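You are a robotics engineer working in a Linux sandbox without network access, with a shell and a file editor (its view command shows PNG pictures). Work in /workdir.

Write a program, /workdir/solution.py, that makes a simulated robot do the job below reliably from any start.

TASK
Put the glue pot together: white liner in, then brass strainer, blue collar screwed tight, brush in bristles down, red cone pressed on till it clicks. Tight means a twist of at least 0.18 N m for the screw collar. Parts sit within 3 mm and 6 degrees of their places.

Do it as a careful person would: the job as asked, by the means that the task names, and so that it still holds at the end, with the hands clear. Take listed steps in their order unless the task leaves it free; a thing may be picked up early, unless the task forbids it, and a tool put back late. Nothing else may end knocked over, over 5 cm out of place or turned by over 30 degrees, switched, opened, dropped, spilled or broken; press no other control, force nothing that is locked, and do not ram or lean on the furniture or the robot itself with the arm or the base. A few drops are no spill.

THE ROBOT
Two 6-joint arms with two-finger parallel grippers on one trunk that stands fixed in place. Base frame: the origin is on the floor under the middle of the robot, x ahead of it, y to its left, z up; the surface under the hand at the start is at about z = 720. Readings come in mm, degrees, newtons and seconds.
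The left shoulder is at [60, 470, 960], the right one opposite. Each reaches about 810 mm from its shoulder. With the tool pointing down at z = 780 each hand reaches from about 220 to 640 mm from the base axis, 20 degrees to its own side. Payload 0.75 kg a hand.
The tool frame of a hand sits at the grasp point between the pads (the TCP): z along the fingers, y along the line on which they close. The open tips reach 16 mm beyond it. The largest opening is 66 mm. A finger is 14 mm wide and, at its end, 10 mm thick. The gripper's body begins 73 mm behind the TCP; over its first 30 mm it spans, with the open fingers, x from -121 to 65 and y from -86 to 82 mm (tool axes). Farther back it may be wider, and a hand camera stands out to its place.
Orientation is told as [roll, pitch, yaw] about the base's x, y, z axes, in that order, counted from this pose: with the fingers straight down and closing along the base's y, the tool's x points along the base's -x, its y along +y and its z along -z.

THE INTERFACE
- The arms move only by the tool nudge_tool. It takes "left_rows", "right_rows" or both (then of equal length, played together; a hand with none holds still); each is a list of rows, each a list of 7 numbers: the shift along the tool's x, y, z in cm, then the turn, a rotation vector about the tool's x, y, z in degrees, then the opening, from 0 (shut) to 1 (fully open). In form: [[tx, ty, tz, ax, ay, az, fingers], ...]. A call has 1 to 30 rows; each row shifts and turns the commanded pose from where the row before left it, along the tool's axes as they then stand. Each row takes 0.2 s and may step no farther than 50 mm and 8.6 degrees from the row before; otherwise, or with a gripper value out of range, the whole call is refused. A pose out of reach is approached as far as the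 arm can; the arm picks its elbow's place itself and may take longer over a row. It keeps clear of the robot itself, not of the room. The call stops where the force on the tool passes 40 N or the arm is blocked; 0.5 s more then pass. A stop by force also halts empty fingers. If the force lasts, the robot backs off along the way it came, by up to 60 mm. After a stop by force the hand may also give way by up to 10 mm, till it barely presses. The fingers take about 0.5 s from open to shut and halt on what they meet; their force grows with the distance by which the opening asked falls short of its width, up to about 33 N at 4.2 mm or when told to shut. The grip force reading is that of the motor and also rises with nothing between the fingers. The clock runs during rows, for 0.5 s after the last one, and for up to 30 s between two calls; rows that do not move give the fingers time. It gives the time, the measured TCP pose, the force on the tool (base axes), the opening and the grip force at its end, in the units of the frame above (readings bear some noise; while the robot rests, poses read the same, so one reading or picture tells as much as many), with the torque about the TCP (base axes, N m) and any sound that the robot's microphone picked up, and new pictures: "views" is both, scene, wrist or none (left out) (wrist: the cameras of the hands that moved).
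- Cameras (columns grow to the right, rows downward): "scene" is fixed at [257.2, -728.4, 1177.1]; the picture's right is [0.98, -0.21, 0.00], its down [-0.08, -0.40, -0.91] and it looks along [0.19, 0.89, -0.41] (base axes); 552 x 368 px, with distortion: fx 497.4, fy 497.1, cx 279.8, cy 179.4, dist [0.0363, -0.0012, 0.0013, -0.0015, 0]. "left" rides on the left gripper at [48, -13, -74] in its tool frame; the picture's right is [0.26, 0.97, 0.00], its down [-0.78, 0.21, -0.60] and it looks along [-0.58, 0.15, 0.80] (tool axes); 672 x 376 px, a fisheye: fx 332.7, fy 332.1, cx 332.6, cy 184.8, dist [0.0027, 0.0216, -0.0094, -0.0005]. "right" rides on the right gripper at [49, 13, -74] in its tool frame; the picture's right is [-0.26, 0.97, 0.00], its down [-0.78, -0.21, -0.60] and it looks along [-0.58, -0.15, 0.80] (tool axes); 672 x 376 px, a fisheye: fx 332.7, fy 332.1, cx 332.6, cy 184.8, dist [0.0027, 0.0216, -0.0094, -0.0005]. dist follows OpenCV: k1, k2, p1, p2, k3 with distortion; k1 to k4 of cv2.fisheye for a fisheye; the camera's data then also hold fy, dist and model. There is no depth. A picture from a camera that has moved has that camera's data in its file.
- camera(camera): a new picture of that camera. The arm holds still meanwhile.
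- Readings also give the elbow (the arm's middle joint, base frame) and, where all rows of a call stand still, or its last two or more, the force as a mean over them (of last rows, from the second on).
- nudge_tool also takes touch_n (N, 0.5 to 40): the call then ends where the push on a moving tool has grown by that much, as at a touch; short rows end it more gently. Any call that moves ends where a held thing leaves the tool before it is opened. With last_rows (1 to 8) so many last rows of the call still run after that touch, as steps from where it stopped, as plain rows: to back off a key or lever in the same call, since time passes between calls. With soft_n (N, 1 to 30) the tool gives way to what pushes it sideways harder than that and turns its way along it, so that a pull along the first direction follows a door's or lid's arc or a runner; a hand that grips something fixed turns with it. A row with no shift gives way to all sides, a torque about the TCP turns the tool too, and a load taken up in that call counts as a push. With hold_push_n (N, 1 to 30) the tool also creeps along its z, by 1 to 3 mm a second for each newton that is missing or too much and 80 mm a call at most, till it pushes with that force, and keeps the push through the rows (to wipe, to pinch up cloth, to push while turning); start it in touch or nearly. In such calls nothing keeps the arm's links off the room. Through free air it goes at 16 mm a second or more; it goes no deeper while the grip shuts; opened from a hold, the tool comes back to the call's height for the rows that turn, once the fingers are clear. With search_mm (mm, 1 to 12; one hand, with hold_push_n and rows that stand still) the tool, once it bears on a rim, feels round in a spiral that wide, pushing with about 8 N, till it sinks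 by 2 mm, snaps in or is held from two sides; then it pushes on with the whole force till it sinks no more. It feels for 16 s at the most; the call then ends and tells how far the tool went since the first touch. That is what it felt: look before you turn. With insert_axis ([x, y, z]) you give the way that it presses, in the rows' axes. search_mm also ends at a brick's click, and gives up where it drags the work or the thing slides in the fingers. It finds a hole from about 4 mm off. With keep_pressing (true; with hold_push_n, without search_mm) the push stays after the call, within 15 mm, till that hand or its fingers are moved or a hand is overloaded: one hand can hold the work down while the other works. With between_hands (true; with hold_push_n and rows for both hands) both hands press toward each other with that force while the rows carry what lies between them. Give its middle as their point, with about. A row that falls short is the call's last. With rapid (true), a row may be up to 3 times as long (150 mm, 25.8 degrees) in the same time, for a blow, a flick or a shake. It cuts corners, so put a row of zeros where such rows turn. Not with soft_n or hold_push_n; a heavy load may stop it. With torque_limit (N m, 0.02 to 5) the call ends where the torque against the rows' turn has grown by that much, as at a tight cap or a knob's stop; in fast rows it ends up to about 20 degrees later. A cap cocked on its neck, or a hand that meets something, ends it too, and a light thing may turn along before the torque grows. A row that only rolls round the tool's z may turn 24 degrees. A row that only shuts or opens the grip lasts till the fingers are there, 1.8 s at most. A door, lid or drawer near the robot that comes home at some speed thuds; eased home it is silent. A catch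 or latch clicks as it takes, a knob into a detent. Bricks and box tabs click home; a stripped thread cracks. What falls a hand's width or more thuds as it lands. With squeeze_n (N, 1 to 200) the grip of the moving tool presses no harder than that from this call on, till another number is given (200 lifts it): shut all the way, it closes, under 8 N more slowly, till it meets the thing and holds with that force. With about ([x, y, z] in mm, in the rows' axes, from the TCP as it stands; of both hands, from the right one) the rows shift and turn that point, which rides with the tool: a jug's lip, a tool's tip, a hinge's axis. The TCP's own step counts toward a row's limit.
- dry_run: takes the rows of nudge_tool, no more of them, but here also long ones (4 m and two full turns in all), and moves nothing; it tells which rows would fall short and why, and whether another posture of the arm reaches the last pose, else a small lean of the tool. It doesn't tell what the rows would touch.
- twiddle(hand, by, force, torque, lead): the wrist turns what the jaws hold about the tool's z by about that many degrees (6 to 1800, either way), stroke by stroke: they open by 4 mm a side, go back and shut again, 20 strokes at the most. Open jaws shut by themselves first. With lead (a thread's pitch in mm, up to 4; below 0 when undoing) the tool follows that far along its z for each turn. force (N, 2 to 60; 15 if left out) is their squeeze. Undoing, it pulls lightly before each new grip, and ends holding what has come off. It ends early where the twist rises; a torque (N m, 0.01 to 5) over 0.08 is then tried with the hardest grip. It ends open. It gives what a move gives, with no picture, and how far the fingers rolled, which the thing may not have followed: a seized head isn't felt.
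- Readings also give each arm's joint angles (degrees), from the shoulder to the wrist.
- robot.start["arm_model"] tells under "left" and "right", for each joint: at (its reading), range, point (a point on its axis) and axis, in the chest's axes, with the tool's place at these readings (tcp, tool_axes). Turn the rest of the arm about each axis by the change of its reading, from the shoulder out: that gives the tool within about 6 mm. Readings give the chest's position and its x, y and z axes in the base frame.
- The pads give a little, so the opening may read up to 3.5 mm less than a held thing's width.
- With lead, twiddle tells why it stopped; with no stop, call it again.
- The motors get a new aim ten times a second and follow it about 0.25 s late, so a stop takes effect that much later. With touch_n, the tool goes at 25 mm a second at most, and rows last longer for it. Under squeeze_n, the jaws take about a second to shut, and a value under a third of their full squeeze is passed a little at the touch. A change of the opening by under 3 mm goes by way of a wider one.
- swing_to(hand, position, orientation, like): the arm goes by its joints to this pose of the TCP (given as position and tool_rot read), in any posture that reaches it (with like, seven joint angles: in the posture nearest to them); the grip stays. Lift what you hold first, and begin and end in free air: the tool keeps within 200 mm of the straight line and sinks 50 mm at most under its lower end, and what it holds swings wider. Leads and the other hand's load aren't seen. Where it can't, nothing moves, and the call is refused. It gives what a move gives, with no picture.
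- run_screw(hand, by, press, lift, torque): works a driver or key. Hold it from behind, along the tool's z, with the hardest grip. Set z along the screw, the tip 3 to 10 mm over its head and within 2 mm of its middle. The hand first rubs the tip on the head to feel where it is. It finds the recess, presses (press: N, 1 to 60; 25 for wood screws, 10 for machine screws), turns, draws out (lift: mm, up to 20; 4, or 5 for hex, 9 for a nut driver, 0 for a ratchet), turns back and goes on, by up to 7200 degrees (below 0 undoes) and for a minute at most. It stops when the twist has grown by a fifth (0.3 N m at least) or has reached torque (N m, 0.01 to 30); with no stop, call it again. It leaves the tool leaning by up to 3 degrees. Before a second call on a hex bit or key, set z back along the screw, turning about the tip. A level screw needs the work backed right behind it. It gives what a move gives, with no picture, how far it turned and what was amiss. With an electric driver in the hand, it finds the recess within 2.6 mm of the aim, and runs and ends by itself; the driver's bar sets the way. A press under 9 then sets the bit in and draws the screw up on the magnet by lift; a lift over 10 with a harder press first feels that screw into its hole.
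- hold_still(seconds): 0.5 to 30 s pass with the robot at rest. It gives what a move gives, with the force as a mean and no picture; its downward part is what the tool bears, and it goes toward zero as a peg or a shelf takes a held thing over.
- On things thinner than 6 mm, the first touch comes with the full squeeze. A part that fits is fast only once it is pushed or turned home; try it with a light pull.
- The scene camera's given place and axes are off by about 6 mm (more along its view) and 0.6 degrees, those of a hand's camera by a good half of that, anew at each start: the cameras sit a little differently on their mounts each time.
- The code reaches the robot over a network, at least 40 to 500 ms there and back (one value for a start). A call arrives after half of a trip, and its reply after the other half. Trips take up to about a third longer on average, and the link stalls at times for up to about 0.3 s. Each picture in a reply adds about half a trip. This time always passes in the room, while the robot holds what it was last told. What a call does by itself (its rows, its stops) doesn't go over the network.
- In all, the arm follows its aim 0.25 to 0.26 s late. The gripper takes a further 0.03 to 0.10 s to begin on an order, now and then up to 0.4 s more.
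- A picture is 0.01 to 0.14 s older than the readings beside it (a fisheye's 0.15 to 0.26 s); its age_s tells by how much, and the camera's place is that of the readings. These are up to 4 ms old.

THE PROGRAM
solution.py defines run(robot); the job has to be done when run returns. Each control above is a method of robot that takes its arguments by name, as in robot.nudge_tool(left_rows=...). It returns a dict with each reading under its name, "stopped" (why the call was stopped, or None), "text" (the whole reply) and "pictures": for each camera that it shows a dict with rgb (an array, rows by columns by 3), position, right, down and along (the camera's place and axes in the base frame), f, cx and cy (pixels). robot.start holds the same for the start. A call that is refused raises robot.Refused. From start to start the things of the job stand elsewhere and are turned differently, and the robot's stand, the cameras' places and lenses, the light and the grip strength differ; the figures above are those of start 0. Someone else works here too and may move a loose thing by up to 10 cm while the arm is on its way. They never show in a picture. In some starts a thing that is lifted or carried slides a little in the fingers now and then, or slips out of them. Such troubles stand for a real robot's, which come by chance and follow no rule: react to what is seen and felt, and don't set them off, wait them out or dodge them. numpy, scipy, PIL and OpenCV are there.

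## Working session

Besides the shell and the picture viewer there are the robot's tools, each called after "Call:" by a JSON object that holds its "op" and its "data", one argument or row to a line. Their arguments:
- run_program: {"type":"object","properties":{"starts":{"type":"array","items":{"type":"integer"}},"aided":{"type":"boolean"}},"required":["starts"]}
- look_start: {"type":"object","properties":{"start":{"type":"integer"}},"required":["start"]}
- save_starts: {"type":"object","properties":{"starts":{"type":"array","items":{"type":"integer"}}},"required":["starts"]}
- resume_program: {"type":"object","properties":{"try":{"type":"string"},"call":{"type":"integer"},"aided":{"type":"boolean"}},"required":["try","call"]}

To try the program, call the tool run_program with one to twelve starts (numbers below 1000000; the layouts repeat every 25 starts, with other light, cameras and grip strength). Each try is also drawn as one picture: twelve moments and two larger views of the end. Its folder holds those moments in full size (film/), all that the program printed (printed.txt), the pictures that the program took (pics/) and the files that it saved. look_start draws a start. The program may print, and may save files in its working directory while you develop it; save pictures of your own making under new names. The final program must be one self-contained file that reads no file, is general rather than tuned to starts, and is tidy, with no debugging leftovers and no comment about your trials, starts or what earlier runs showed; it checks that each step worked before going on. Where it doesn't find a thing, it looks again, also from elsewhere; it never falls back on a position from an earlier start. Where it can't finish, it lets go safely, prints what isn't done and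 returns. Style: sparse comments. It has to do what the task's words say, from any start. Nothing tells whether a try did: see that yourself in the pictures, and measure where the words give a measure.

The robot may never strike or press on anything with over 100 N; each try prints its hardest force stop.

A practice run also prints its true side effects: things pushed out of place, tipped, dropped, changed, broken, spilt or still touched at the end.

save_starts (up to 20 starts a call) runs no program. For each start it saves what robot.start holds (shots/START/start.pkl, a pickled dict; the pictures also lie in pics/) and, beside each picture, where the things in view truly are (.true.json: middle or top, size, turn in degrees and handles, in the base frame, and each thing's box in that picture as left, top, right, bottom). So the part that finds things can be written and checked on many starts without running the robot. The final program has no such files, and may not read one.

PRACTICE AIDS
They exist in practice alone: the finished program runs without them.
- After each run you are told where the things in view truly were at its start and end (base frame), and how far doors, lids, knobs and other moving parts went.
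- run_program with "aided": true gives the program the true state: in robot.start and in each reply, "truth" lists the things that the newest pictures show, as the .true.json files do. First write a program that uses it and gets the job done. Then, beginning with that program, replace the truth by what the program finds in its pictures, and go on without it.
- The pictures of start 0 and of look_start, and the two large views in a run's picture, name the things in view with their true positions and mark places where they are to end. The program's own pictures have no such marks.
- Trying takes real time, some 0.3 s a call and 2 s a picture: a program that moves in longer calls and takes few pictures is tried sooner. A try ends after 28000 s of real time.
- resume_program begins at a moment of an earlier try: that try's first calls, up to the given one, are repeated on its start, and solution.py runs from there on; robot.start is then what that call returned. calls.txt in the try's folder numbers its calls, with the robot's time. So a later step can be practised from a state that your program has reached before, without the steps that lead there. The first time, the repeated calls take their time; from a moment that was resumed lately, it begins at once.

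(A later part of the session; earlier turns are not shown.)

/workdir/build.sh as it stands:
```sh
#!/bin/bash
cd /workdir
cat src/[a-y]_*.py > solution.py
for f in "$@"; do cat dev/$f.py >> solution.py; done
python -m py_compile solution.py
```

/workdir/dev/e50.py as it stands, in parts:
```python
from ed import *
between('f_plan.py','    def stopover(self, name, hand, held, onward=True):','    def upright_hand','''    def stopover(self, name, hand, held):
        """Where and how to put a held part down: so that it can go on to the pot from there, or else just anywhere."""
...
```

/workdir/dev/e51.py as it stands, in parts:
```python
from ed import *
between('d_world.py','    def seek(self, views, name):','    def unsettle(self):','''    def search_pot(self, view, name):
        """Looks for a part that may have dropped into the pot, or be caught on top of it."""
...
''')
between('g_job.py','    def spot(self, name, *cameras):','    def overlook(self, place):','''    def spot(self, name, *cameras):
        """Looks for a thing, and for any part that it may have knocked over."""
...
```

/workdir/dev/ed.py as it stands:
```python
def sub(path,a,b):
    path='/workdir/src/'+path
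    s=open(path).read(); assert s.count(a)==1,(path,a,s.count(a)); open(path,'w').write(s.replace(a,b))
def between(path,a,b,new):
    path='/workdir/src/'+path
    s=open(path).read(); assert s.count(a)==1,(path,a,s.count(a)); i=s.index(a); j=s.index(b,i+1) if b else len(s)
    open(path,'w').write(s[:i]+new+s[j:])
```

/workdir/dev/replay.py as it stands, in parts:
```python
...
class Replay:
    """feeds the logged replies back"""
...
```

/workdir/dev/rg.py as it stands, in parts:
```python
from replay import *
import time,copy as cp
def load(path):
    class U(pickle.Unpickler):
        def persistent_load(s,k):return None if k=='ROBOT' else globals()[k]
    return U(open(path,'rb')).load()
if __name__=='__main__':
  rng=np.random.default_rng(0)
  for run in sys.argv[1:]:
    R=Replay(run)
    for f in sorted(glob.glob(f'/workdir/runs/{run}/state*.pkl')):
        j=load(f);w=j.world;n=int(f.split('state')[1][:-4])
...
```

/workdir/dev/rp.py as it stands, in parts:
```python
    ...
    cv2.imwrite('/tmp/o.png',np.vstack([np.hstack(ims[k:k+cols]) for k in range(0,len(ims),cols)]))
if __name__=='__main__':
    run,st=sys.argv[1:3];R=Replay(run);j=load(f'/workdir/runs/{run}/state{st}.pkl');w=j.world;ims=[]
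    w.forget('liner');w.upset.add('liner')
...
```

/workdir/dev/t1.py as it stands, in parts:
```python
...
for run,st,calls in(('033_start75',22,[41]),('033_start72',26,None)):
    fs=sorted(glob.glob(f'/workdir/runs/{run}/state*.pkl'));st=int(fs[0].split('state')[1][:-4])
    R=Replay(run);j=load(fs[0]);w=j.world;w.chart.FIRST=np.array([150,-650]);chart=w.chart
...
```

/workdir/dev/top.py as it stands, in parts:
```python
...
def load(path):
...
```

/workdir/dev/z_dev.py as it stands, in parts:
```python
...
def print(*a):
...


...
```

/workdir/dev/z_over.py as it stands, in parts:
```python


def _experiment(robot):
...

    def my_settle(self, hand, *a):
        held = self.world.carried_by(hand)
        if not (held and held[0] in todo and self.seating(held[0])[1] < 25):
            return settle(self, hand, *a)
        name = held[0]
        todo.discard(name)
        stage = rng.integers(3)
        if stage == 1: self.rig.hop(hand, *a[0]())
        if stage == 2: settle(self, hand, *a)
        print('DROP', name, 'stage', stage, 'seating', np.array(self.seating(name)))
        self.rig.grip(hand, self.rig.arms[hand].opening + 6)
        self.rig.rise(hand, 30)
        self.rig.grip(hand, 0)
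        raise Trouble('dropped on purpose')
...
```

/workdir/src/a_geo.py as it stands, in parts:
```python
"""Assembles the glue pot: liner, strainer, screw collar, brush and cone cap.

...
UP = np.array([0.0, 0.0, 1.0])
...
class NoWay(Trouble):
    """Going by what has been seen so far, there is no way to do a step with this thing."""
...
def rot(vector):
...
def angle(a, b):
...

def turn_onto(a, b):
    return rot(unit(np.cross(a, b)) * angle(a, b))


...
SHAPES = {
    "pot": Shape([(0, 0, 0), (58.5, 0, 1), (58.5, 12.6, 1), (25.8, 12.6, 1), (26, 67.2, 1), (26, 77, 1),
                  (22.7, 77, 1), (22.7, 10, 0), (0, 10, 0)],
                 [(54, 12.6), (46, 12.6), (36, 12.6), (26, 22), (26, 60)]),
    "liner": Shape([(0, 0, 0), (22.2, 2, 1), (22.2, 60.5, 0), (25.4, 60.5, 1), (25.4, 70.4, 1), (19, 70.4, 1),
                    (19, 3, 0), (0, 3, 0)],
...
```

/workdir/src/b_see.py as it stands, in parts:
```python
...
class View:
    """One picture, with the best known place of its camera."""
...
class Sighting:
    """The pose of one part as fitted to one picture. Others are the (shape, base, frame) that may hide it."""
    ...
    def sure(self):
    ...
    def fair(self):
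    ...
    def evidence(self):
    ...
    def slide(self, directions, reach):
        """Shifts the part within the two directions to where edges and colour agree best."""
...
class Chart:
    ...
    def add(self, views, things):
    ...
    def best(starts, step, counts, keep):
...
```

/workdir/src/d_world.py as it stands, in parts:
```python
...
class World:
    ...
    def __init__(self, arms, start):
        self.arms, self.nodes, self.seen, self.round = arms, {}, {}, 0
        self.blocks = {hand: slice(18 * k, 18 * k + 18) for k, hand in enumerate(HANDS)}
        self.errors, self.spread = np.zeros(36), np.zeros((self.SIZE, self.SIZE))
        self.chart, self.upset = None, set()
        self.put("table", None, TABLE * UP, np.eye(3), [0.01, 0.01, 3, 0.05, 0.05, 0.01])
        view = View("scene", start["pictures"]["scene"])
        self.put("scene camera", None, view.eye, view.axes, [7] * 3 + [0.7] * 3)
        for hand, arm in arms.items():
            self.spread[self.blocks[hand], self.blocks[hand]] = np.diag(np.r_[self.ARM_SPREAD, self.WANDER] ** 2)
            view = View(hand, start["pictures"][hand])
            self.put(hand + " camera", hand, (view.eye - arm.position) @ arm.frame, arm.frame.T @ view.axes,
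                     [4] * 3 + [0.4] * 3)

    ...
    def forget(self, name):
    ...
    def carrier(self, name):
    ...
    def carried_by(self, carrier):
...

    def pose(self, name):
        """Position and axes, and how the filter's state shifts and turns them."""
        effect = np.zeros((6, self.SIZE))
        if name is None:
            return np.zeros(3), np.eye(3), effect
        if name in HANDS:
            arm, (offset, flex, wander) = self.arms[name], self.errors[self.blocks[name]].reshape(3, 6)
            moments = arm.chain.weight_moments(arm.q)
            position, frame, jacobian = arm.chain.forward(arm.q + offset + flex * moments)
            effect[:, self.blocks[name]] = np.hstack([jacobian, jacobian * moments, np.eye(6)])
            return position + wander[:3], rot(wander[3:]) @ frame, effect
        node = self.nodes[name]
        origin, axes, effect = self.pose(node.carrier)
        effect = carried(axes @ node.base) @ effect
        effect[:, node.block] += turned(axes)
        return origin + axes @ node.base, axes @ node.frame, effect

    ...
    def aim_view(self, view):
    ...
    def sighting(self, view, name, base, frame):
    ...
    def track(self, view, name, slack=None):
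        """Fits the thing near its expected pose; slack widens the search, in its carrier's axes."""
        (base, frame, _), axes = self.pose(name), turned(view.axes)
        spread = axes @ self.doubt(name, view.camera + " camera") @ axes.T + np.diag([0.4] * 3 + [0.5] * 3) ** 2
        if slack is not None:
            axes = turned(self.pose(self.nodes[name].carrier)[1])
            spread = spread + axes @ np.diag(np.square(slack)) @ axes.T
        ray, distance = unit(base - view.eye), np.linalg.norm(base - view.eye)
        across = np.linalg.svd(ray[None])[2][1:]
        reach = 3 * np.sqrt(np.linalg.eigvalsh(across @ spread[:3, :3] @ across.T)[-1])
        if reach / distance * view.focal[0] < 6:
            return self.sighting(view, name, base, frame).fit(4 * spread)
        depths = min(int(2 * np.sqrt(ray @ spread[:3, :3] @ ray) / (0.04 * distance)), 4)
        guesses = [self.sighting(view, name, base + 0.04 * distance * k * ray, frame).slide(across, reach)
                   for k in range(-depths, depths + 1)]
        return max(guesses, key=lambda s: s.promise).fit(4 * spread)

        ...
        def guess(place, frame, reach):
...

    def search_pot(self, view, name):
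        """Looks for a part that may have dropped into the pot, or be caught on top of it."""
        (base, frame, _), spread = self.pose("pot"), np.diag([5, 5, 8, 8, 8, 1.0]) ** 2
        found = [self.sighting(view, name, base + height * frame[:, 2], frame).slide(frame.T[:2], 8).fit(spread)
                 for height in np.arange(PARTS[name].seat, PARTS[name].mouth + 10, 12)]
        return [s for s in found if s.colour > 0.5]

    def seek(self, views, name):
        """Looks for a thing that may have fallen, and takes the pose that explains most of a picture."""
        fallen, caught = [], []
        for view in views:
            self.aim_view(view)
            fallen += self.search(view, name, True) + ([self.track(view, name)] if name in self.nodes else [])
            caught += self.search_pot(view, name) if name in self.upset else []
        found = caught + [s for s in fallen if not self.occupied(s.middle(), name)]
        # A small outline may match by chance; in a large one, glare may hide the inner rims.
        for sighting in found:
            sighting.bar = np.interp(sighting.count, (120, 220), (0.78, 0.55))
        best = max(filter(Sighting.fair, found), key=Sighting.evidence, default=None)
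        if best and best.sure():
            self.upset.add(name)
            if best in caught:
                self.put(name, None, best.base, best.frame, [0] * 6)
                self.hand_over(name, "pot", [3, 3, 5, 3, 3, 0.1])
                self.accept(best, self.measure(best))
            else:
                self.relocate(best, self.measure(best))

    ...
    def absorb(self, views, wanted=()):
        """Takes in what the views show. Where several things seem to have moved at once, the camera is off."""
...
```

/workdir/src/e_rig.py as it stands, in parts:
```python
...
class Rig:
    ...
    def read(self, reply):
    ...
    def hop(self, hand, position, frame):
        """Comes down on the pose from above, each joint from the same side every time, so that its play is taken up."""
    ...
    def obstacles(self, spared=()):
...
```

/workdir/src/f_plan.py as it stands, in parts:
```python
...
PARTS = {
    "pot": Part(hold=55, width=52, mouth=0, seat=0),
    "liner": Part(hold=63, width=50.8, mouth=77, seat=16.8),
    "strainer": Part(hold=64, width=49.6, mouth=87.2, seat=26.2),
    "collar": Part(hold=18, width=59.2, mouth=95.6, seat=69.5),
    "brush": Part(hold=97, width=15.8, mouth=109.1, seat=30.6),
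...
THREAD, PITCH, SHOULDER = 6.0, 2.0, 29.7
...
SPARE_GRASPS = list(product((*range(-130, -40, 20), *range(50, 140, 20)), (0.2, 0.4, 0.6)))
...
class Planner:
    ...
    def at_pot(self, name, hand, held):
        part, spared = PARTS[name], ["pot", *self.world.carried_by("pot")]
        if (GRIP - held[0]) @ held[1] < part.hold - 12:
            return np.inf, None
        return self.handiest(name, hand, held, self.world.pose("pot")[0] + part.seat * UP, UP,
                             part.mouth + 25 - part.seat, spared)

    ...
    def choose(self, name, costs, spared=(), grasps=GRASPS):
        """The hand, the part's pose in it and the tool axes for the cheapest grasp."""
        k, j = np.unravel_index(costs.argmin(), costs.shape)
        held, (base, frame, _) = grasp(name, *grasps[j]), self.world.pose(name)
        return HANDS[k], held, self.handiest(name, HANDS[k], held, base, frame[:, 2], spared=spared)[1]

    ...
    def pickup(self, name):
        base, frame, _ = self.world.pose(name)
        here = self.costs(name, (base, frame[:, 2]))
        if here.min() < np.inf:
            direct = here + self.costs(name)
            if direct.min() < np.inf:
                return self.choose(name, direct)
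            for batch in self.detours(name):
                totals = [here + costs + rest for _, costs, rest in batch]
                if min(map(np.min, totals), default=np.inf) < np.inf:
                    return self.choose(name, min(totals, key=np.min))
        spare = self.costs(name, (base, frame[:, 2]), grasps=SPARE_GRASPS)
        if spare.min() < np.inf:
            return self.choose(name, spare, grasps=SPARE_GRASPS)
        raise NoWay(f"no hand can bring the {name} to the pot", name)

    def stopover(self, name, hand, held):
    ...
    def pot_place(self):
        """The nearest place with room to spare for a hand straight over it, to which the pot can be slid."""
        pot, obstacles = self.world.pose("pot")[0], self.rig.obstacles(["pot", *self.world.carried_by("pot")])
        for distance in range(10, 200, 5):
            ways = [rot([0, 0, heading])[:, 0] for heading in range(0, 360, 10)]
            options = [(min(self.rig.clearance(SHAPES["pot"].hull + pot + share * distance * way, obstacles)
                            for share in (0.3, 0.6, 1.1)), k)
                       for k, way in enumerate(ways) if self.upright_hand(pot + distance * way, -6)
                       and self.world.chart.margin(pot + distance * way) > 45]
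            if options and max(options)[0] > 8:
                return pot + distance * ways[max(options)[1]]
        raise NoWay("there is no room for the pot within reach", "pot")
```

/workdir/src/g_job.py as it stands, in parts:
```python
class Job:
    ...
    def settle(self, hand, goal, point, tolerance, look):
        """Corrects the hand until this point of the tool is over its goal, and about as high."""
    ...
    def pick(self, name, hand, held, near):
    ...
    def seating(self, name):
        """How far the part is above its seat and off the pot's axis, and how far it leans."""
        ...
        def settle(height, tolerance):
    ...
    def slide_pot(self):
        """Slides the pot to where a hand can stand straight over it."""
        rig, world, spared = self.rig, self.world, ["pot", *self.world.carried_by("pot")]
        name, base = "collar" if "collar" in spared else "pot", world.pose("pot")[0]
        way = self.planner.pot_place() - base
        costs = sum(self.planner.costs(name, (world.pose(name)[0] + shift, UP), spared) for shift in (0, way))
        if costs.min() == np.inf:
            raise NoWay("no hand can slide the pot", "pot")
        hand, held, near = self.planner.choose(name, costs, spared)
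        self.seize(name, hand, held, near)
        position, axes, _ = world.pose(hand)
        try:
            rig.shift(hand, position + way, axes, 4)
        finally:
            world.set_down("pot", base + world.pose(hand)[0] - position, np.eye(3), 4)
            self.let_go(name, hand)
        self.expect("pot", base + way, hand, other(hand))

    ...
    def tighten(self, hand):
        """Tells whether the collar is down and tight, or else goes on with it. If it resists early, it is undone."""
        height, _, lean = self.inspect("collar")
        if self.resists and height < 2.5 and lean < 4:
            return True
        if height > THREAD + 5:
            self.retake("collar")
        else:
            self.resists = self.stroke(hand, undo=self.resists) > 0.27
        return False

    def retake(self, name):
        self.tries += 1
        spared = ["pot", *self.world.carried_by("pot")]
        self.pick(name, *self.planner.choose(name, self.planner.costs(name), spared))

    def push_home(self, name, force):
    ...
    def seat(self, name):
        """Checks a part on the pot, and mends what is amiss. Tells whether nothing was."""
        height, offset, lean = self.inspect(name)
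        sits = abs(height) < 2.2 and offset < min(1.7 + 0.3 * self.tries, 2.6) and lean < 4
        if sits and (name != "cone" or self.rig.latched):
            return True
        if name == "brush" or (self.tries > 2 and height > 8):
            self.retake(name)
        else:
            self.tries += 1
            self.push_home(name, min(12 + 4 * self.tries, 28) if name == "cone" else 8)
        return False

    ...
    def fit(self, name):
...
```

```bash
cd /workdir && sed -n 175,215p src/a_geo.py; python - <<'EOF'
import pickle,numpy as np
for run in('036_start89','036_start90'):
    L=pickle.load(open(f'runs/{run}/log.pkl','rb'))
    for n,(m,kw,r) in enumerate(L):
        tr={x['name']:x for x in r.get('truth') or []}
        if n>len(L)-18 and tr: print(n,{k:(v['centre'],v['tilt']) for k,v in tr.items() if k in('pot brush','glue pot','cone cap')})
EOF
```

```text
SHAPES = {
    "pot": Shape([(0, 0, 0), (58.5, 0, 1), (58.5, 12.6, 1), (25.8, 12.6, 1), (26, 67.2, 1), (26, 77, 1),
                  (22.7, 77, 1), (22.7, 10, 0), (0, 10, 0)],
                 [(54, 12.6), (46, 12.6), (36, 12.6), (26, 22), (26, 60)]),
    "liner": Shape([(0, 0, 0), (22.2, 2, 1), (22.2, 60.5, 0), (25.4, 60.5, 1), (25.4, 70.4, 1), (19, 70.4, 1),
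                    (19, 3, 0), (0, 3, 0)],
                   [(22, 10), (22, 25), (22, 40), (25, 65), (22, 70.4)], slope=3),
    "strainer": Shape([(0, 0, 0), (18.5, 2, 1), (18.5, 61.4, 0), (24.8, 61.4, 1), (24.8, 69.4, 1),
                       (16.8, 69.4, 1), (16.8, 3, 0), (0, 3, 0)],
                      [(18, 10), (18, 25), (18, 40), (24.5, 65), (21, 69.4)], slope=6),
    "collar": Shape([(0, 25, 0), (12.1, 25, 1), (26.6, 25, 0), (26.6, 0, 1), (29.6, 0, 1), (29.6, 29.7, 1),
                     (17.3, 29.7, 1), (17.3, 38.5, 0), (16.3, 39.6, 1), (12.1, 39.6, 1), (12.1, 26, 0), (0, 26, 0)],
                    [(29, 7), (29, 20), (26, 29.7), (21, 29.7), (15, 39.6)]),
    "brush": Shape([(0, 0, 0), (8.6, 2.5, 1), (8.6, 21, 0), (7.6, 21, 0), (7.6, 40, 0), (6.7, 40, 0), (6.7, 78.5, 0),
                    (15.4, 78.5, 0), (15.4, 80.5, 1), (7.9, 80.5, 1), (7.9, 110.5, 0), (6.5, 113.5, 1), (0, 113.5, 0)],
                   [(8, 10), (6.5, 50), (7.5, 92), (7.5, 104), (3, 113.5)], slope=5),
    "cone": Shape([(0, 16, 0), (17.6, 16, 0), (17.6, 0, 1), (21, 0, 1), (21, 16, 0), (12.4, 56, 1), (0, 56, 0)],
                  [(21, 7), (20, 20), (17, 34), (14, 48), (6, 56)], slope=-12),
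    "holder": Shape([(0, 0, 0), (29.6, 0, 0), (29.6, 6.2, 1), (13.3, 6.2, 1), (13.3, 57.6, 1), (11.2, 57.6, 1),
                     (11.2, 6, 0), (0, 6, 0)],
                    [(27, 6.2), (23, 6.2), (18, 6.2), (13, 25), (13, 45)]),
}


class Solid:
    """A convex piece of the hand, in the tool frame. A finger's piece has a side and moves with the opening."""

    def __init__(self, corners, side=0):
        corners = np.array(corners, float) * [1, side or 1, 1]
        self.way = np.array([0, side / 2, 0])
        self.planes = np.unique(ConvexHull(corners).equations.round(6), axis=0)
        self.points = np.vstack([np.linspace(a, b, 2 + int(np.linalg.norm(b - a) / 18))
                                 for a, b in combinations(corners, 2) if np.isclose(a, b, atol=20).any()])

    def hides(self, points, eye, opening):
        height = (points - opening * self.way) @ self.planes[:, :3].T + self.planes[:, 3]
        rate = (eye - points) @ self.planes[:, :3].T
        crossing = -height / np.where(np.abs(rate) < 1e-9, 1e-9, rate)
        enters = np.where(rate < 0, crossing, 0).max(1)
        return np.maximum(enters, 0) < np.where(rate >= 0, crossing, 1).min(1)
176 {'glue pot': ([363.0, 79.0, 759.0], 0), 'pot brush': ([362.0, 79.0, 809.0], 0), 'cone cap': ([436.0, -57.0, 774.0], 0)}
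177 {'glue pot': ([363.0, 79.0, 759.0], 0), 'pot brush': ([362.0, 79.0, 809.0], 0), 'cone cap': ([368.0, 78.0, 933.0], 1)}
178 {'glue pot': ([363.0, 79.0, 759.0], 0), 'pot brush': ([362.0, 79.0, 809.0], 0), 'cone cap': ([367.0, 82.0, 922.0], 1)}
179 {'glue pot': ([363.0, 79.0, 759.0], 0), 'pot brush': ([362.0, 79.0, 809.0], 0), 'cone cap': ([367.0, 82.0, 922.0], 1)}
180 {'glue pot': ([363.0, 79.0, 759.0], 0), 'pot brush': ([365.0, 82.0, 809.0], 0), 'cone cap': ([364.0, 84.0, 852.0], 10)}
181 {'glue pot': ([363.0, 79.0, 759.0], 0), 'pot brush': ([365.0, 82.0, 809.0], 0), 'cone cap': ([364.0, 84.0, 852.0], 10)}
182 {'glue pot': ([363.0, 79.0, 759.0], 0), 'pot brush': ([365.0, 82.0, 809.0], 0), 'cone cap': ([364.0, 84.0, 852.0], 10)}
183 {'glue pot': ([363.0, 79.0, 759.0], 0), 'pot brush': ([365.0, 82.0, 809.0], 0), 'cone cap': ([364.0, 84.0, 852.0], 10)}
184 {'glue pot': ([363.0, 79.0, 759.0], 0), 'cone cap': ([364.0, 84.0, 852.0], 10)}
185 {'glue pot': ([363.0, 79.0, 759.0], 0), 'cone cap': ([364.0, 84.0, 852.0], 10)}
186 {'glue pot': ([363.0, 79.0, 759.0], 0), 'cone cap': ([364.0, 84.0, 852.0], 10)}
187 {'glue pot': ([363.0, 79.0, 759.0], 0), 'cone cap': ([364.0, 84.0, 852.0], 10)}
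188 {'glue pot': ([363.0, 79.0, 759.0], 0), 'cone cap': ([364.0, 84.0, 852.0], 10)}
189 {'glue pot': ([363.0, 79.0, 759.0], 0), 'cone cap': ([363.0, 79.0, 849.0], 1)}
190 {'glue pot': ([363.0, 79.0, 759.0], 0), 'cone cap': ([363.0, 79.0, 849.0], 0)}
191 {'glue pot': ([363.0, 79.0, 759.0], 0), 'cone cap': ([363.0, 79.0, 849.0], 0)}
192 {'glue pot': ([363.0, 79.0, 759.0], 0), 'cone cap': ([363.0, 79.0, 849.0], 0)}
177 {'glue pot': ([435.0, -22.0, 759.0], 0), 'pot brush': ([437.0, -20.0, 809.0], 0), 'cone cap': ([677.0, -243.0, 774.0], 0)}
178 {'glue pot': ([435.0, -22.0, 759.0], 0), 'pot brush': ([437.0, -20.0, 809.0], 0), 'cone cap': ([440.0, -10.0, 928.0], 1)}
179 {'glue pot': ([435.0, -22.0, 759.0], 0), 'pot brush': ([437.0, -20.0, 809.0], 0), 'cone cap': ([439.0, -10.0, 927.0], 1)}
180 {'glue pot': ([435.0, -22.0, 759.0], 0), 'pot brush': ([436.0, -20.0, 809.0], 0), 'cone cap': ([435.0, -22.0, 850.0], 0)}
181 {'glue pot': ([435.0, -22.0, 759.0], 0), 'pot brush': ([436.0, -20.0, 809.0], 0), 'cone cap': ([435.0, -22.0, 850.0], 0)}
182 {'glue pot': ([435.0, -22.0, 759.0], 0), 'pot brush': ([436.0, -20.0, 809.0], 0), 'cone cap': ([435.0, -22.0, 850.0], 0)}
183 {'glue pot': ([435.0, -22.0, 759.0], 0), 'pot brush': ([436.0, -20.0, 809.0], 0), 'cone cap': ([435.0, -22.0, 850.0], 0)}
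184 {'glue pot': ([435.0, -22.0, 759.0], 0), 'cone cap': ([435.0, -22.0, 850.0], 0)}
185 {'glue pot': ([435.0, -22.0, 759.0], 0), 'cone cap': ([435.0, -22.0, 850.0], 0)}
186 {'glue pot': ([435.0, -22.0, 759.0], 0), 'cone cap': ([435.0, -22.0, 850.0], 0)}
187 {'glue pot': ([435.0, -22.0, 759.0], 0), 'cone cap': ([435.0, -22.0, 850.0], 0)}
188 {'glue pot': ([435.0, -22.0, 759.0], 0), 'cone cap': ([435.0, -22.0, 850.0], 0)}
189 {'glue pot': ([436.0, -21.0, 759.0], 0), 'cone cap': ([436.0, -20.0, 849.0], 2)}
190 {'glue pot': ([436.0, -22.0, 759.0], 0), 'cone cap': ([436.0, -22.0, 849.0], 0)}
191 {'glue pot': ([436.0, -22.0, 759.0], 0), 'cone cap': ([436.0, -22.0, 849.0], 0)}
192 {'glue pot': ([436.0, -22.0, 759.0], 0), 'cone cap': ([436.0, -22.0, 849.0], 0)}
193 {'glue pot': ([436.0, -22.0, 759.0], 0), 'cone cap': ([436.0, -22.0, 849.0], 0)}
```

```bash
cd /workdir/dev && cat > e52.py <<'EOF'
from ed import *
between('d_world.py','    def search_pot(self, view, name):','    def seek(self, views, name):','''    def search_pot(self, view, name):
        """Looks for a part that may have dropped into the pot, or be caught askew in its mouth."""
        part, spread = PARTS[name], np.diag([5, 5, 8, 8, 8, 1.0]) ** 2
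        mouth, level = self.pose("pot")[0] + part.mouth * UP, np.eye(3)[:2]
        frames = [np.eye(3)] + [rot([0, 0, h]) @ rot([0, lean, 0]) for h, lean in product(range(0, 360, 45), (16, 32))]
        guesses = [self.sighting(view, name, mouth - depth * frame[:, 2], frame).slide(level, 10)
                   for frame in frames for depth in np.arange(part.mouth - part.seat, -5, -12)]
        found = [guess.fit(spread, (8, 6, 4, 3, 2, 2)) for guess in sorted(guesses, key=lambda s: -s.promise)[:8]]
        return [s for s in found if s.colour > 0.5]

''')
sub('d_world.py','''    def pose(self, name):
''','''    def stack(self):
        return ["pot", *self.carried_by("pot")]

    def pose(self, name):
''')
sub('f_plan.py','''        part, spared = PARTS[name], ["pot", *self.world.carried_by("pot")]
''','''        part = PARTS[name]
''')
sub('f_plan.py','''part.mouth + 25 - part.seat, spared)''','''part.mouth + 25 - part.seat, self.world.stack())''')
sub('f_plan.py','''self.rig.obstacles(["pot", *self.world.carried_by("pot")])''','''self.rig.obstacles(self.world.stack())''')
sub('f_plan.py','''        k, j = np.unravel_index(costs.argmin(), costs.shape)
''','''        if costs.min() == np.inf:
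            raise NoWay(f"no hand has a way to move the {name}", name)
        k, j = np.unravel_index(costs.argmin(), costs.shape)
''')
sub('f_plan.py','''        spare = self.costs(name, (base, frame[:, 2]), grasps=SPARE_GRASPS)
        if spare.min() < np.inf:
            return self.choose(name, spare, grasps=SPARE_GRASPS)
        raise NoWay(f"no hand can bring the {name} to the pot", name)
''','''        return self.choose(name, self.costs(name, (base, frame[:, 2]), grasps=SPARE_GRASPS), grasps=SPARE_GRASPS)
''')
sub('g_job.py','''self.rig, self.world, ["pot", *self.world.carried_by("pot")]''','''self.rig, self.world, self.world.stack()''')
sub('g_job.py','''        if costs.min() == np.inf:
            raise NoWay("no hand can slide the pot", "pot")
''','')
sub('g_job.py','''        spared = ["pot", *self.world.carried_by("pot")]
        self.pick(name, *self.planner.choose(name, self.planner.costs(name), spared))
''','''        (base, frame, _), spared = self.world.pose(name), self.world.stack()
        costs = self.planner.costs(name) + self.planner.costs(name, (base, frame[:, 2]), spared)
        self.pick(name, *self.planner.choose(name, costs, spared))
''')
sub('g_job.py','''        if height > THREAD + 5:''','''        if height > THREAD + 5 or lean > 12:''')
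sub('g_job.py','''        if name == "brush" or (self.tries > 2 and height > 8):''','''        if name == "brush" or lean > 15 or (self.tries > 2 and height > 8):''')
EOF
python e52.py && cd .. && ./build.sh && python dev/unused.py && cd dev && cat > rp2.py <<'EOF'
from rp import *
def test(run,name,last):
    R=Replay(run);sts=sorted(int(f.split('state')[1][:-4]) for f in glob.glob(f'/workdir/runs/{run}/state*.pkl'))
    st=max(s for s in sts if s<last);j=load(f'/workdir/runs/{run}/state{st}.pkl');w=j.world
    for n in range(st+1,last+1):
        r=R.get(n);j.rig.read(r);vs=[View(c,p) for c,p in r['pictures'].items()]
        if n==last: w.forget(name);w.upset.add(name)
        t=time.time()
        if vs:w.absorb(vs,[name] if n==last else ['pot'])
    tr={x['name']:x for x in r['truth']};T=tr.get({'cone':'cone cap','brush':'pot brush','collar':'screw collar'}.get(name,name))
    print(run,name,w.carrier(name),np.round(j.seating(name),1) if name in w.nodes else None,'true',T and (np.subtract(T['centre'],tr['glue pot']['centre'])+[0,0,39.5-SHAPES[name].height/2-PARTS[name].seat]).round(1),T and T['tilt'],round(time.time()-t,1),flush=True)
    return j
if __name__=='__main__':
  import re
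  for run in sys.argv[1:]:
    t=open(f'/workdir/runs/{run}/debug.txt').read()
    for name,n in re.findall(r'STEP find (\w+)\n    see #(\d+)',t):
        j=test(run,name,int(n))
        if j.world.carrier(name)=='pot' and j.seating(name)[2]>12:
            b,f,_=j.world.pose(name);c=j.planner.costs(name)+j.planner.costs(name,(b,f[:,2]),j.world.stack());print(c.min(),j.planner.choose(name,c,j.world.stack()))
EOF
(OMP_NUM_THREADS=1 python rp2.py 036_start88 036_start89 036_start90 035_start88 > /tmp/a.txt 2>&1 & OMP_NUM_THREADS=1 python rp2.py 036_start91 036_start92 036_start93 > /tmp/b.txt 2>&1; wait); cat /tmp/a.txt /tmp/b.txt
```

```text
unused def run
036_start88 liner pot [55.3 16.4 31.5] true [ -6.  -11.   50.5] 31 14.0
33.423941406154874 ('left', (array([29.62,  0.  , 63.1 ]), array([-0.42, -0.  , -0.91])), array([[-0.01,  0.96,  0.27],
       [ 1.  ,  0.  ,  0.05],
       [ 0.04,  0.27, -0.96]]))
036_start89 liner pot [-0.1  0.5  1.1] true [ 0.  -1.   1.5] 0 16.5
036_start89 strainer pot [-0.2  1.2  1.3] true [ 0.  -1.   0.6] 0 14.6
036_start89 collar pot [5.9 0.4 0.4] true [0.  0.  7.2] 0 11.5
036_start89 brush pot [0.6 2.  1.8] true [ 0.  -2.   2.1] 0 12.2
036_start89 cone pot [ 4.4  5.8 10.1] true [1.  5.  4.5] 10 11.6
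036_start90 liner pot [5.2 2.1 5.9] true [1.  1.  1.5] 0 13.4
036_start90 strainer pot [-0.1  0.4  0.4] true [0.  0.  0.6] 0 10.7
036_start90 collar pot [5.9 0.2 1.1] true [0.  0.  7.2] 0 13.1
036_start90 brush pot [0.6 1.9 1. ] true [2.  2.  2.1] 0 14.6
036_start90 cone pot [1.1 0.1 0.1] true [0.  0.  2.5] 0 8.7
035_start88 liner table [-16.6 237.1   0.1] true [-32.  234.  -16.5] 0 15.0
035_start88 strainer table [-26.2 180.    0.1] true [-48.  173.  -25.4] 0 14.0
035_start88 collar table [-69.5 137.9   0.1] true [  71.  -118.   -68.8] 0 13.5
035_start88 brush table [-31.  169.8   0. ] true [ 41.  165.  -29.8] 0 13.7
035_start88 cone table [-100.1  136.     0.2] true [  69.  -117.   -99.5] 0 9.8
035_start88 cone pot [1.3 0.2 0.8] true [0.  0.  2.5] 0 10.9
036_start91 liner pot [0.1 0.7 0.3] true [-1.   0.   0.5] 0 14.9
036_start91 strainer pot [-0.1  0.7  0.5] true [ 1.  -1.   0.6] 0 14.3
036_start91 collar pot [6.2 0.4 0.6] true [0.  0.  7.2] 0 13.1
036_start91 brush pot [0.8 1.1 2.7] true [0.  0.  2.1] 0 12.1
036_start91 cone pot [1.4 0.3 1. ] true [-1.   0.   2.5] 0 11.5
036_start92 liner pot [ 4.7  5.3 16.9] true [0.  1.  1.5] 0 12.7
11.369290638063541 ('left', (array([ 3.,  0., 69.]), array([-0., -0., -1.])), array([[-0.59,  0.77,  0.23],
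       [ 0.75,  0.63, -0.18],
       [-0.28,  0.07, -0.96]]))
036_start92 strainer pot [-0.3  0.8  0.8] true [0.  0.  0.6] 0 14.1
036_start92 collar pot [5.7 0.4 0.6] true [0.  0.  7.2] 0 11.4
036_start92 brush pot [0.8 0.8 1.5] true [-1.   0.   2.1] 0 12.6
036_start92 cone pot [1.1 0.4 0.3] true [0.  0.  2.5] 0 11.7
036_start93 liner pot [-0.2  0.8  0.5] true [1.  1.  1.5] 0 12.4
036_start93 strainer pot [14.9  6.8 29.4] true [0.  1.  0.6] 0 12.5
34.187306183430096 ('right', (array([24.89,  0.  , 66.14]), array([-0.34, -0.  , -0.94])), array([[-0.14,  0.88,  0.45],
       [ 0.99,  0.17, -0.03],
       [-0.1 ,  0.44, -0.89]]))
036_start93 collar pot [5.8 0.4 0.5] true [0.  0.  7.2] 0 13.0
036_start93 brush table [-21.9 163.9  85.4] true [165.   42.  -72.8] 85 17.6
```

```bash
cd /workdir/dev && cat > rp3.py <<'EOF'
from rp import *
import re
def test(run,name,last):
    R=Replay(run);sts=sorted(int(f.split('state')[1][:-4]) for f in glob.glob(f'/workdir/runs/{run}/state*.pkl'))
    st=max(s for s in sts if s<last);j=load(f'/workdir/runs/{run}/state{st}.pkl');w=j.world
    for n in range(st+1,last+1):
        r=R.get(n);j.rig.read(r);vs=[View(c,p) for c,p in r['pictures'].items()]
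        if n==last:break
        if vs:w.absorb(vs,['pot'])
    w.forget(name);print(run,name)
    for v in vs:
        w.aim_view(v)
        print('  ',v.camera,[(s.count,round(s.match,2),round(s.evidence()),round(angle(s.frame[:,2],UP)),round(s.base[2]-w.pose('pot')[0][2]-PARTS[name].seat)) for s in w.search_pot(v,name) if s.fair()])
for run,name in(('036_start88','liner'),('036_start90','liner'),('036_start92','liner'),('036_start93','strainer'),('036_start89','cone')):
    t=open(f'/workdir/runs/{run}/debug.txt').read()
    test(run,name,int(re.findall(r'STEP find %s\n    see #(\d+)'%name,t)[0]))
EOF
OMP_NUM_THREADS=1 python rp3.py
```

```text
036_start88 liner
   scene [(82, 0.67, 14, 26, 49), (82, 0.68, 15, 27, 48), (91, 0.66, 15, 27, 54), (92, 0.67, 16, 26, 53), (90, 0.62, 10, 24, 50), (83, 0.92, 35, 32, 50)]
   right [(85, 0.73, 20, 19, 46), (91, 0.55, 5, 20, 40), (84, 0.71, 17, 24, 45), (95, 0.6, 10, 26, 52), (92, 0.7, 18, 19, 50)]
   left [(217, 0.67, 36, 32, 55)]
036_start90 liner
   scene [(73, 0.99, 36, 0, -1), (61, 1.0, 30, 1, -6), (61, 1.0, 30, 1, -5), (64, 1.0, 32, 1, -1), (81, 0.98, 39, 1, 0), (64, 1.0, 32, 1, -3)]
   right [(69, 0.66, 11, 33, 8), (60, 0.84, 21, 2, -2), (78, 0.63, 10, 16, 3), (79, 0.61, 9, 15, 4), (86, 0.58, 7, 23, 7), (78, 0.8, 23, 2, 1), (79, 0.81, 25, 2, 3)]
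   left [(51, 0.91, 21, 32, 14)]
036_start92 liner
   scene [(66, 0.82, 21, 1, -2), (66, 0.81, 21, 3, -4), (65, 0.67, 11, 16, -1), (80, 0.62, 10, 14, 0), (81, 0.71, 17, 2, 1)]
   right [(57, 0.96, 26, 1, -2), (71, 0.65, 11, 15, 0), (66, 0.64, 9, 20, 2), (80, 0.77, 21, 2, 1), (72, 0.67, 12, 13, 3)]
   left [(99, 0.95, 44, 16, 3)]
036_start93 strainer
   scene [(71, 0.84, 24, 0, -3), (67, 0.89, 26, 1, -8), (63, 0.6, 6, 7, -6), (73, 0.66, 12, 8, -2)]
   right [(60, 0.98, 29, 30, 14)]
   left [(47, 0.76, 12, 7, -5), (63, 0.64, 9, 14, 2), (60, 0.77, 16, 21, -1)]
036_start89 cone
   scene [(47, 0.9, 19, 10, 11), (46, 0.96, 21, 7, 8), (46, 0.98, 22, 9, 4), (46, 0.84, 16, 8, 6), (47, 0.88, 18, 13, 8), (47, 0.69, 9, 21, 18), (37, 0.93, 16, 6, 1), (46, 0.91, 19, 9, 11)]
   right [(45, 0.88, 17, 14, 12), (45, 0.87, 17, 16, 10), (45, 0.89, 17, 9, 5), (44, 0.86, 16, 9, 9), (37, 0.82, 12, 8, 2), (45, 0.83, 15, 13, 11), (44, 0.88, 17, 8, 4), (36, 0.64, 5, 28, 7)]
   left [(55, 0.92, 23, 11, 7), (56, 0.89, 22, 11, 6), (57, 0.89, 22, 10, 5), (54, 0.92, 23, 12, 8)]
```

```bash
cd /workdir/dev && cat > e53.py <<'EOF'
from ed import *
between('d_world.py','    def seek(self, views, name):','        fallen, caught','''    def support(self, sighting, views):
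        """How much of all the pictures a pose explains. One picture alone may leave open how a rim is tilted."""
        total = sighting.evidence()
        for view in views:
            if view is not sighting.view:
                check = self.sighting(view, sighting.name, sighting.base, sighting.frame)
                check.slide(square_to(sighting.base - view.eye), 10).fit(np.diag([3, 3, 3, 1.5, 1.5, 1.5]) ** 2)
                total += max(check.evidence(), 0) * (check.colour > 0.3)
        return total * (1.25 if sighting.sure() else 1)

    def seek(self, views, name):
        """Looks for a thing that may have fallen, and takes the pose that the pictures bear out best."""
''')
sub('d_world.py','key=Sighting.evidence, default=None)','key=lambda s: self.support(s, views), default=None)')
sub('d_world.py','across = np.linalg.svd(ray[None])[2][1:]','across = square_to(ray)')
sub('a_geo.py','''def turn_onto(a, b):''','''def square_to(vector):
    return np.linalg.svd(vector[None])[2][1:]


def turn_onto(a, b):''')
EOF
python e53.py && cd .. && ./build.sh && python dev/unused.py && cd dev && cat > rp4.py <<'EOF'
# rp4.py RUN...: replays every first look of a find through the current code, against the truth
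from rp import *
import re
NM={'cone':'cone cap','brush':'pot brush','collar':'screw collar'}
def test(run,name,last):
    R=Replay(run);sts=sorted(int(f.split('state')[1][:-4]) for f in glob.glob(f'/workdir/runs/{run}/state*.pkl'))
    st=max([s for s in sts if s<last],default=None)
    if st is None:return
    j=load(f'/workdir/runs/{run}/state{st}.pkl');w=j.world
    for n in range(st+1,last+1):
        r=R.get(n);j.rig.read(r);vs=[View(c,p) for c,p in r['pictures'].items()]
        if n>=last-1: w.forget(name);w.upset.add(name)
        t=time.time()
        if vs:w.absorb(vs,[name] if n==last else ['pot'])
    tr={x['name']:x for x in r['truth']};T=tr.get(NM.get(name,name))
    if name in w.nodes:
        b,f,_=w.pose(name);c=b+f[:,2]*SHAPES[name].height/2;tilt=angle(f[:,2],UP)
        e=np.linalg.norm(c-T['centre']) if T else -1
        print(run,name,w.carrier(name),'err',round(e,1),'tilt',round(tilt),T and T['tilt'],'BAD' if not T or e>10 or abs(tilt-T['tilt'])>6 else '',round(time.time()-t),flush=True)
    else:print(run,name,'not found',T and (T['centre'],T['tilt']),flush=True)
for run in sys.argv[1:]:
    t=open(f'/workdir/runs/{run}/debug.txt').read()
    for name,n in re.findall(r'STEP find (\w+)\n    see #(\d+)',t):
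        if name!='pot':test(run,name,int(n))
EOF
ls ../runs | grep "^03[2-6]" | tr '\n' ' '; (OMP_NUM_THREADS=1 timeout 570 python rp4.py 036_start88 036_start89 036_start90 035_start88 034_start75 034_start79 > /tmp/a.txt 2>&1 & OMP_NUM_THREADS=1 timeout 570 python rp4.py 036_start91 036_start92 036_start93 034_start80 034_start81 > /tmp/b.txt 2>&1; wait); cat /tmp/a.txt /tmp/b.txt
```

```text
unused def run
032_start69 032_start70 032_start71 032_start72 032_start73 032_start74 033_start72 033_start74 033_start75 033_start76 033_start77 033_start78 034_start75 034_start79 034_start80 034_start81 034_start82 034_start83 034_start84 034_start85 035_start86 035_start87 035_start88 036_start88 036_start89 036_start90 036_start91 036_start92 036_start93 036_start88 liner pot err 3.8 tilt 32 31  15
036_start89 liner pot err 5.7 tilt 1 0  14
036_start89 strainer pot err 6.7 tilt 1 0  15
036_start89 collar pot err 6.3 tilt 1 0  13
036_start89 brush pot err 6.3 tilt 1 0  17
036_start89 cone pot err 5.6 tilt 10 10  15
036_start90 liner pot err 5.1 tilt 6 0  16
036_start90 strainer pot err 2.0 tilt 0 0  12
036_start90 collar pot err 1.5 tilt 1 0  13
036_start90 brush pot err 2.4 tilt 1 0  14
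036_start90 cone pot err 1.8 tilt 0 0  9
035_start88 liner table err 6.5 tilt 0 0  12
035_start88 strainer table err 5.3 tilt 0 0  12
035_start88 collar table err 4.9 tilt 0 0  12
035_start88 brush table err 6.1 tilt 0 0  15
035_start88 cone table err 5.0 tilt 0 0  12
035_start88 cone pot err 4.3 tilt 0 0  17
034_start75 liner table err 1.8 tilt 87 87  12
034_start75 strainer table err 2.8 tilt 0 0  10
034_start75 collar table err 1.5 tilt 0 0  12
034_start75 brush table err 1.9 tilt 0 0  11
034_start79 liner table err 1.3 tilt 87 87  14
034_start79 strainer table err 1.8 tilt 0 0  12
034_start79 strainer table err 2.4 tilt 84 84  12
034_start79 collar table err 1.3 tilt 0 0  9
034_start79 brush table err 2.0 tilt 84 85  12
034_start79 cone table err 1.9 tilt 0 0  8
036_start91 liner pot err 3.1 tilt 0 0  16
036_start91 strainer pot err 4.4 tilt 1 0  11
036_start91 collar pot err 4.3 tilt 1 0  12
036_start91 brush pot err 5.3 tilt 3 0  13
036_start91 cone pot err 4.1 tilt 1 0  15
036_start92 liner pot err 5.0 tilt 1 0  15
036_start92 strainer pot err 3.6 tilt 1 0  17
036_start92 collar pot err 3.0 tilt 1 0  14
036_start92 brush pot err 3.0 tilt 2 0  12
036_start92 cone pot err 3.8 tilt 0 0  12
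036_start93 liner pot err 5.2 tilt 0 0  12
036_start93 strainer pot err 5.7 tilt 0 0  11
036_start93 collar pot err 5.1 tilt 0 0  12
036_start93 brush table err 6.2 tilt 85 85  15
034_start80 liner table err 2.7 tilt 85 87  14
034_start80 strainer table err 3.1 tilt 178 180  10
034_start80 collar table err 4.1 tilt 0 0  13
034_start80 brush table err 5.2 tilt 85 85  15
034_start80 cone table err 5.4 tilt 0 0  8
034_start81 liner table err 3.4 tilt 0 0  12
034_start81 strainer table err 5.3 tilt 0 0  12
034_start81 collar table err 3.7 tilt 0 0  10
034_start81 brush table err 4.2 tilt 0 0  13
034_start81 cone table err 2.5 tilt 102 101  8
```

```bash
cd /workdir && python - <<'EOF'
s=open('dev/z_over.py').read()
s=s.replace("""        stage = rng.integers(3)
        if stage == 1: self.rig.hop(hand, *a[0]())
        if stage == 2: settle(self, hand, *a)
""","""        stage = rng.uniform(2, 6)
        p, f = a[0]()
        self.rig.hop(hand, p + rot([0, 0, rng.uniform(0, 360)])[:, 0] * stage + rng.uniform(3, 20) * UP, f)
""")
open('dev/z_askew.py','w').write(s)
EOF
./build.sh z_dev z_askew
```

```text
(no output)
```

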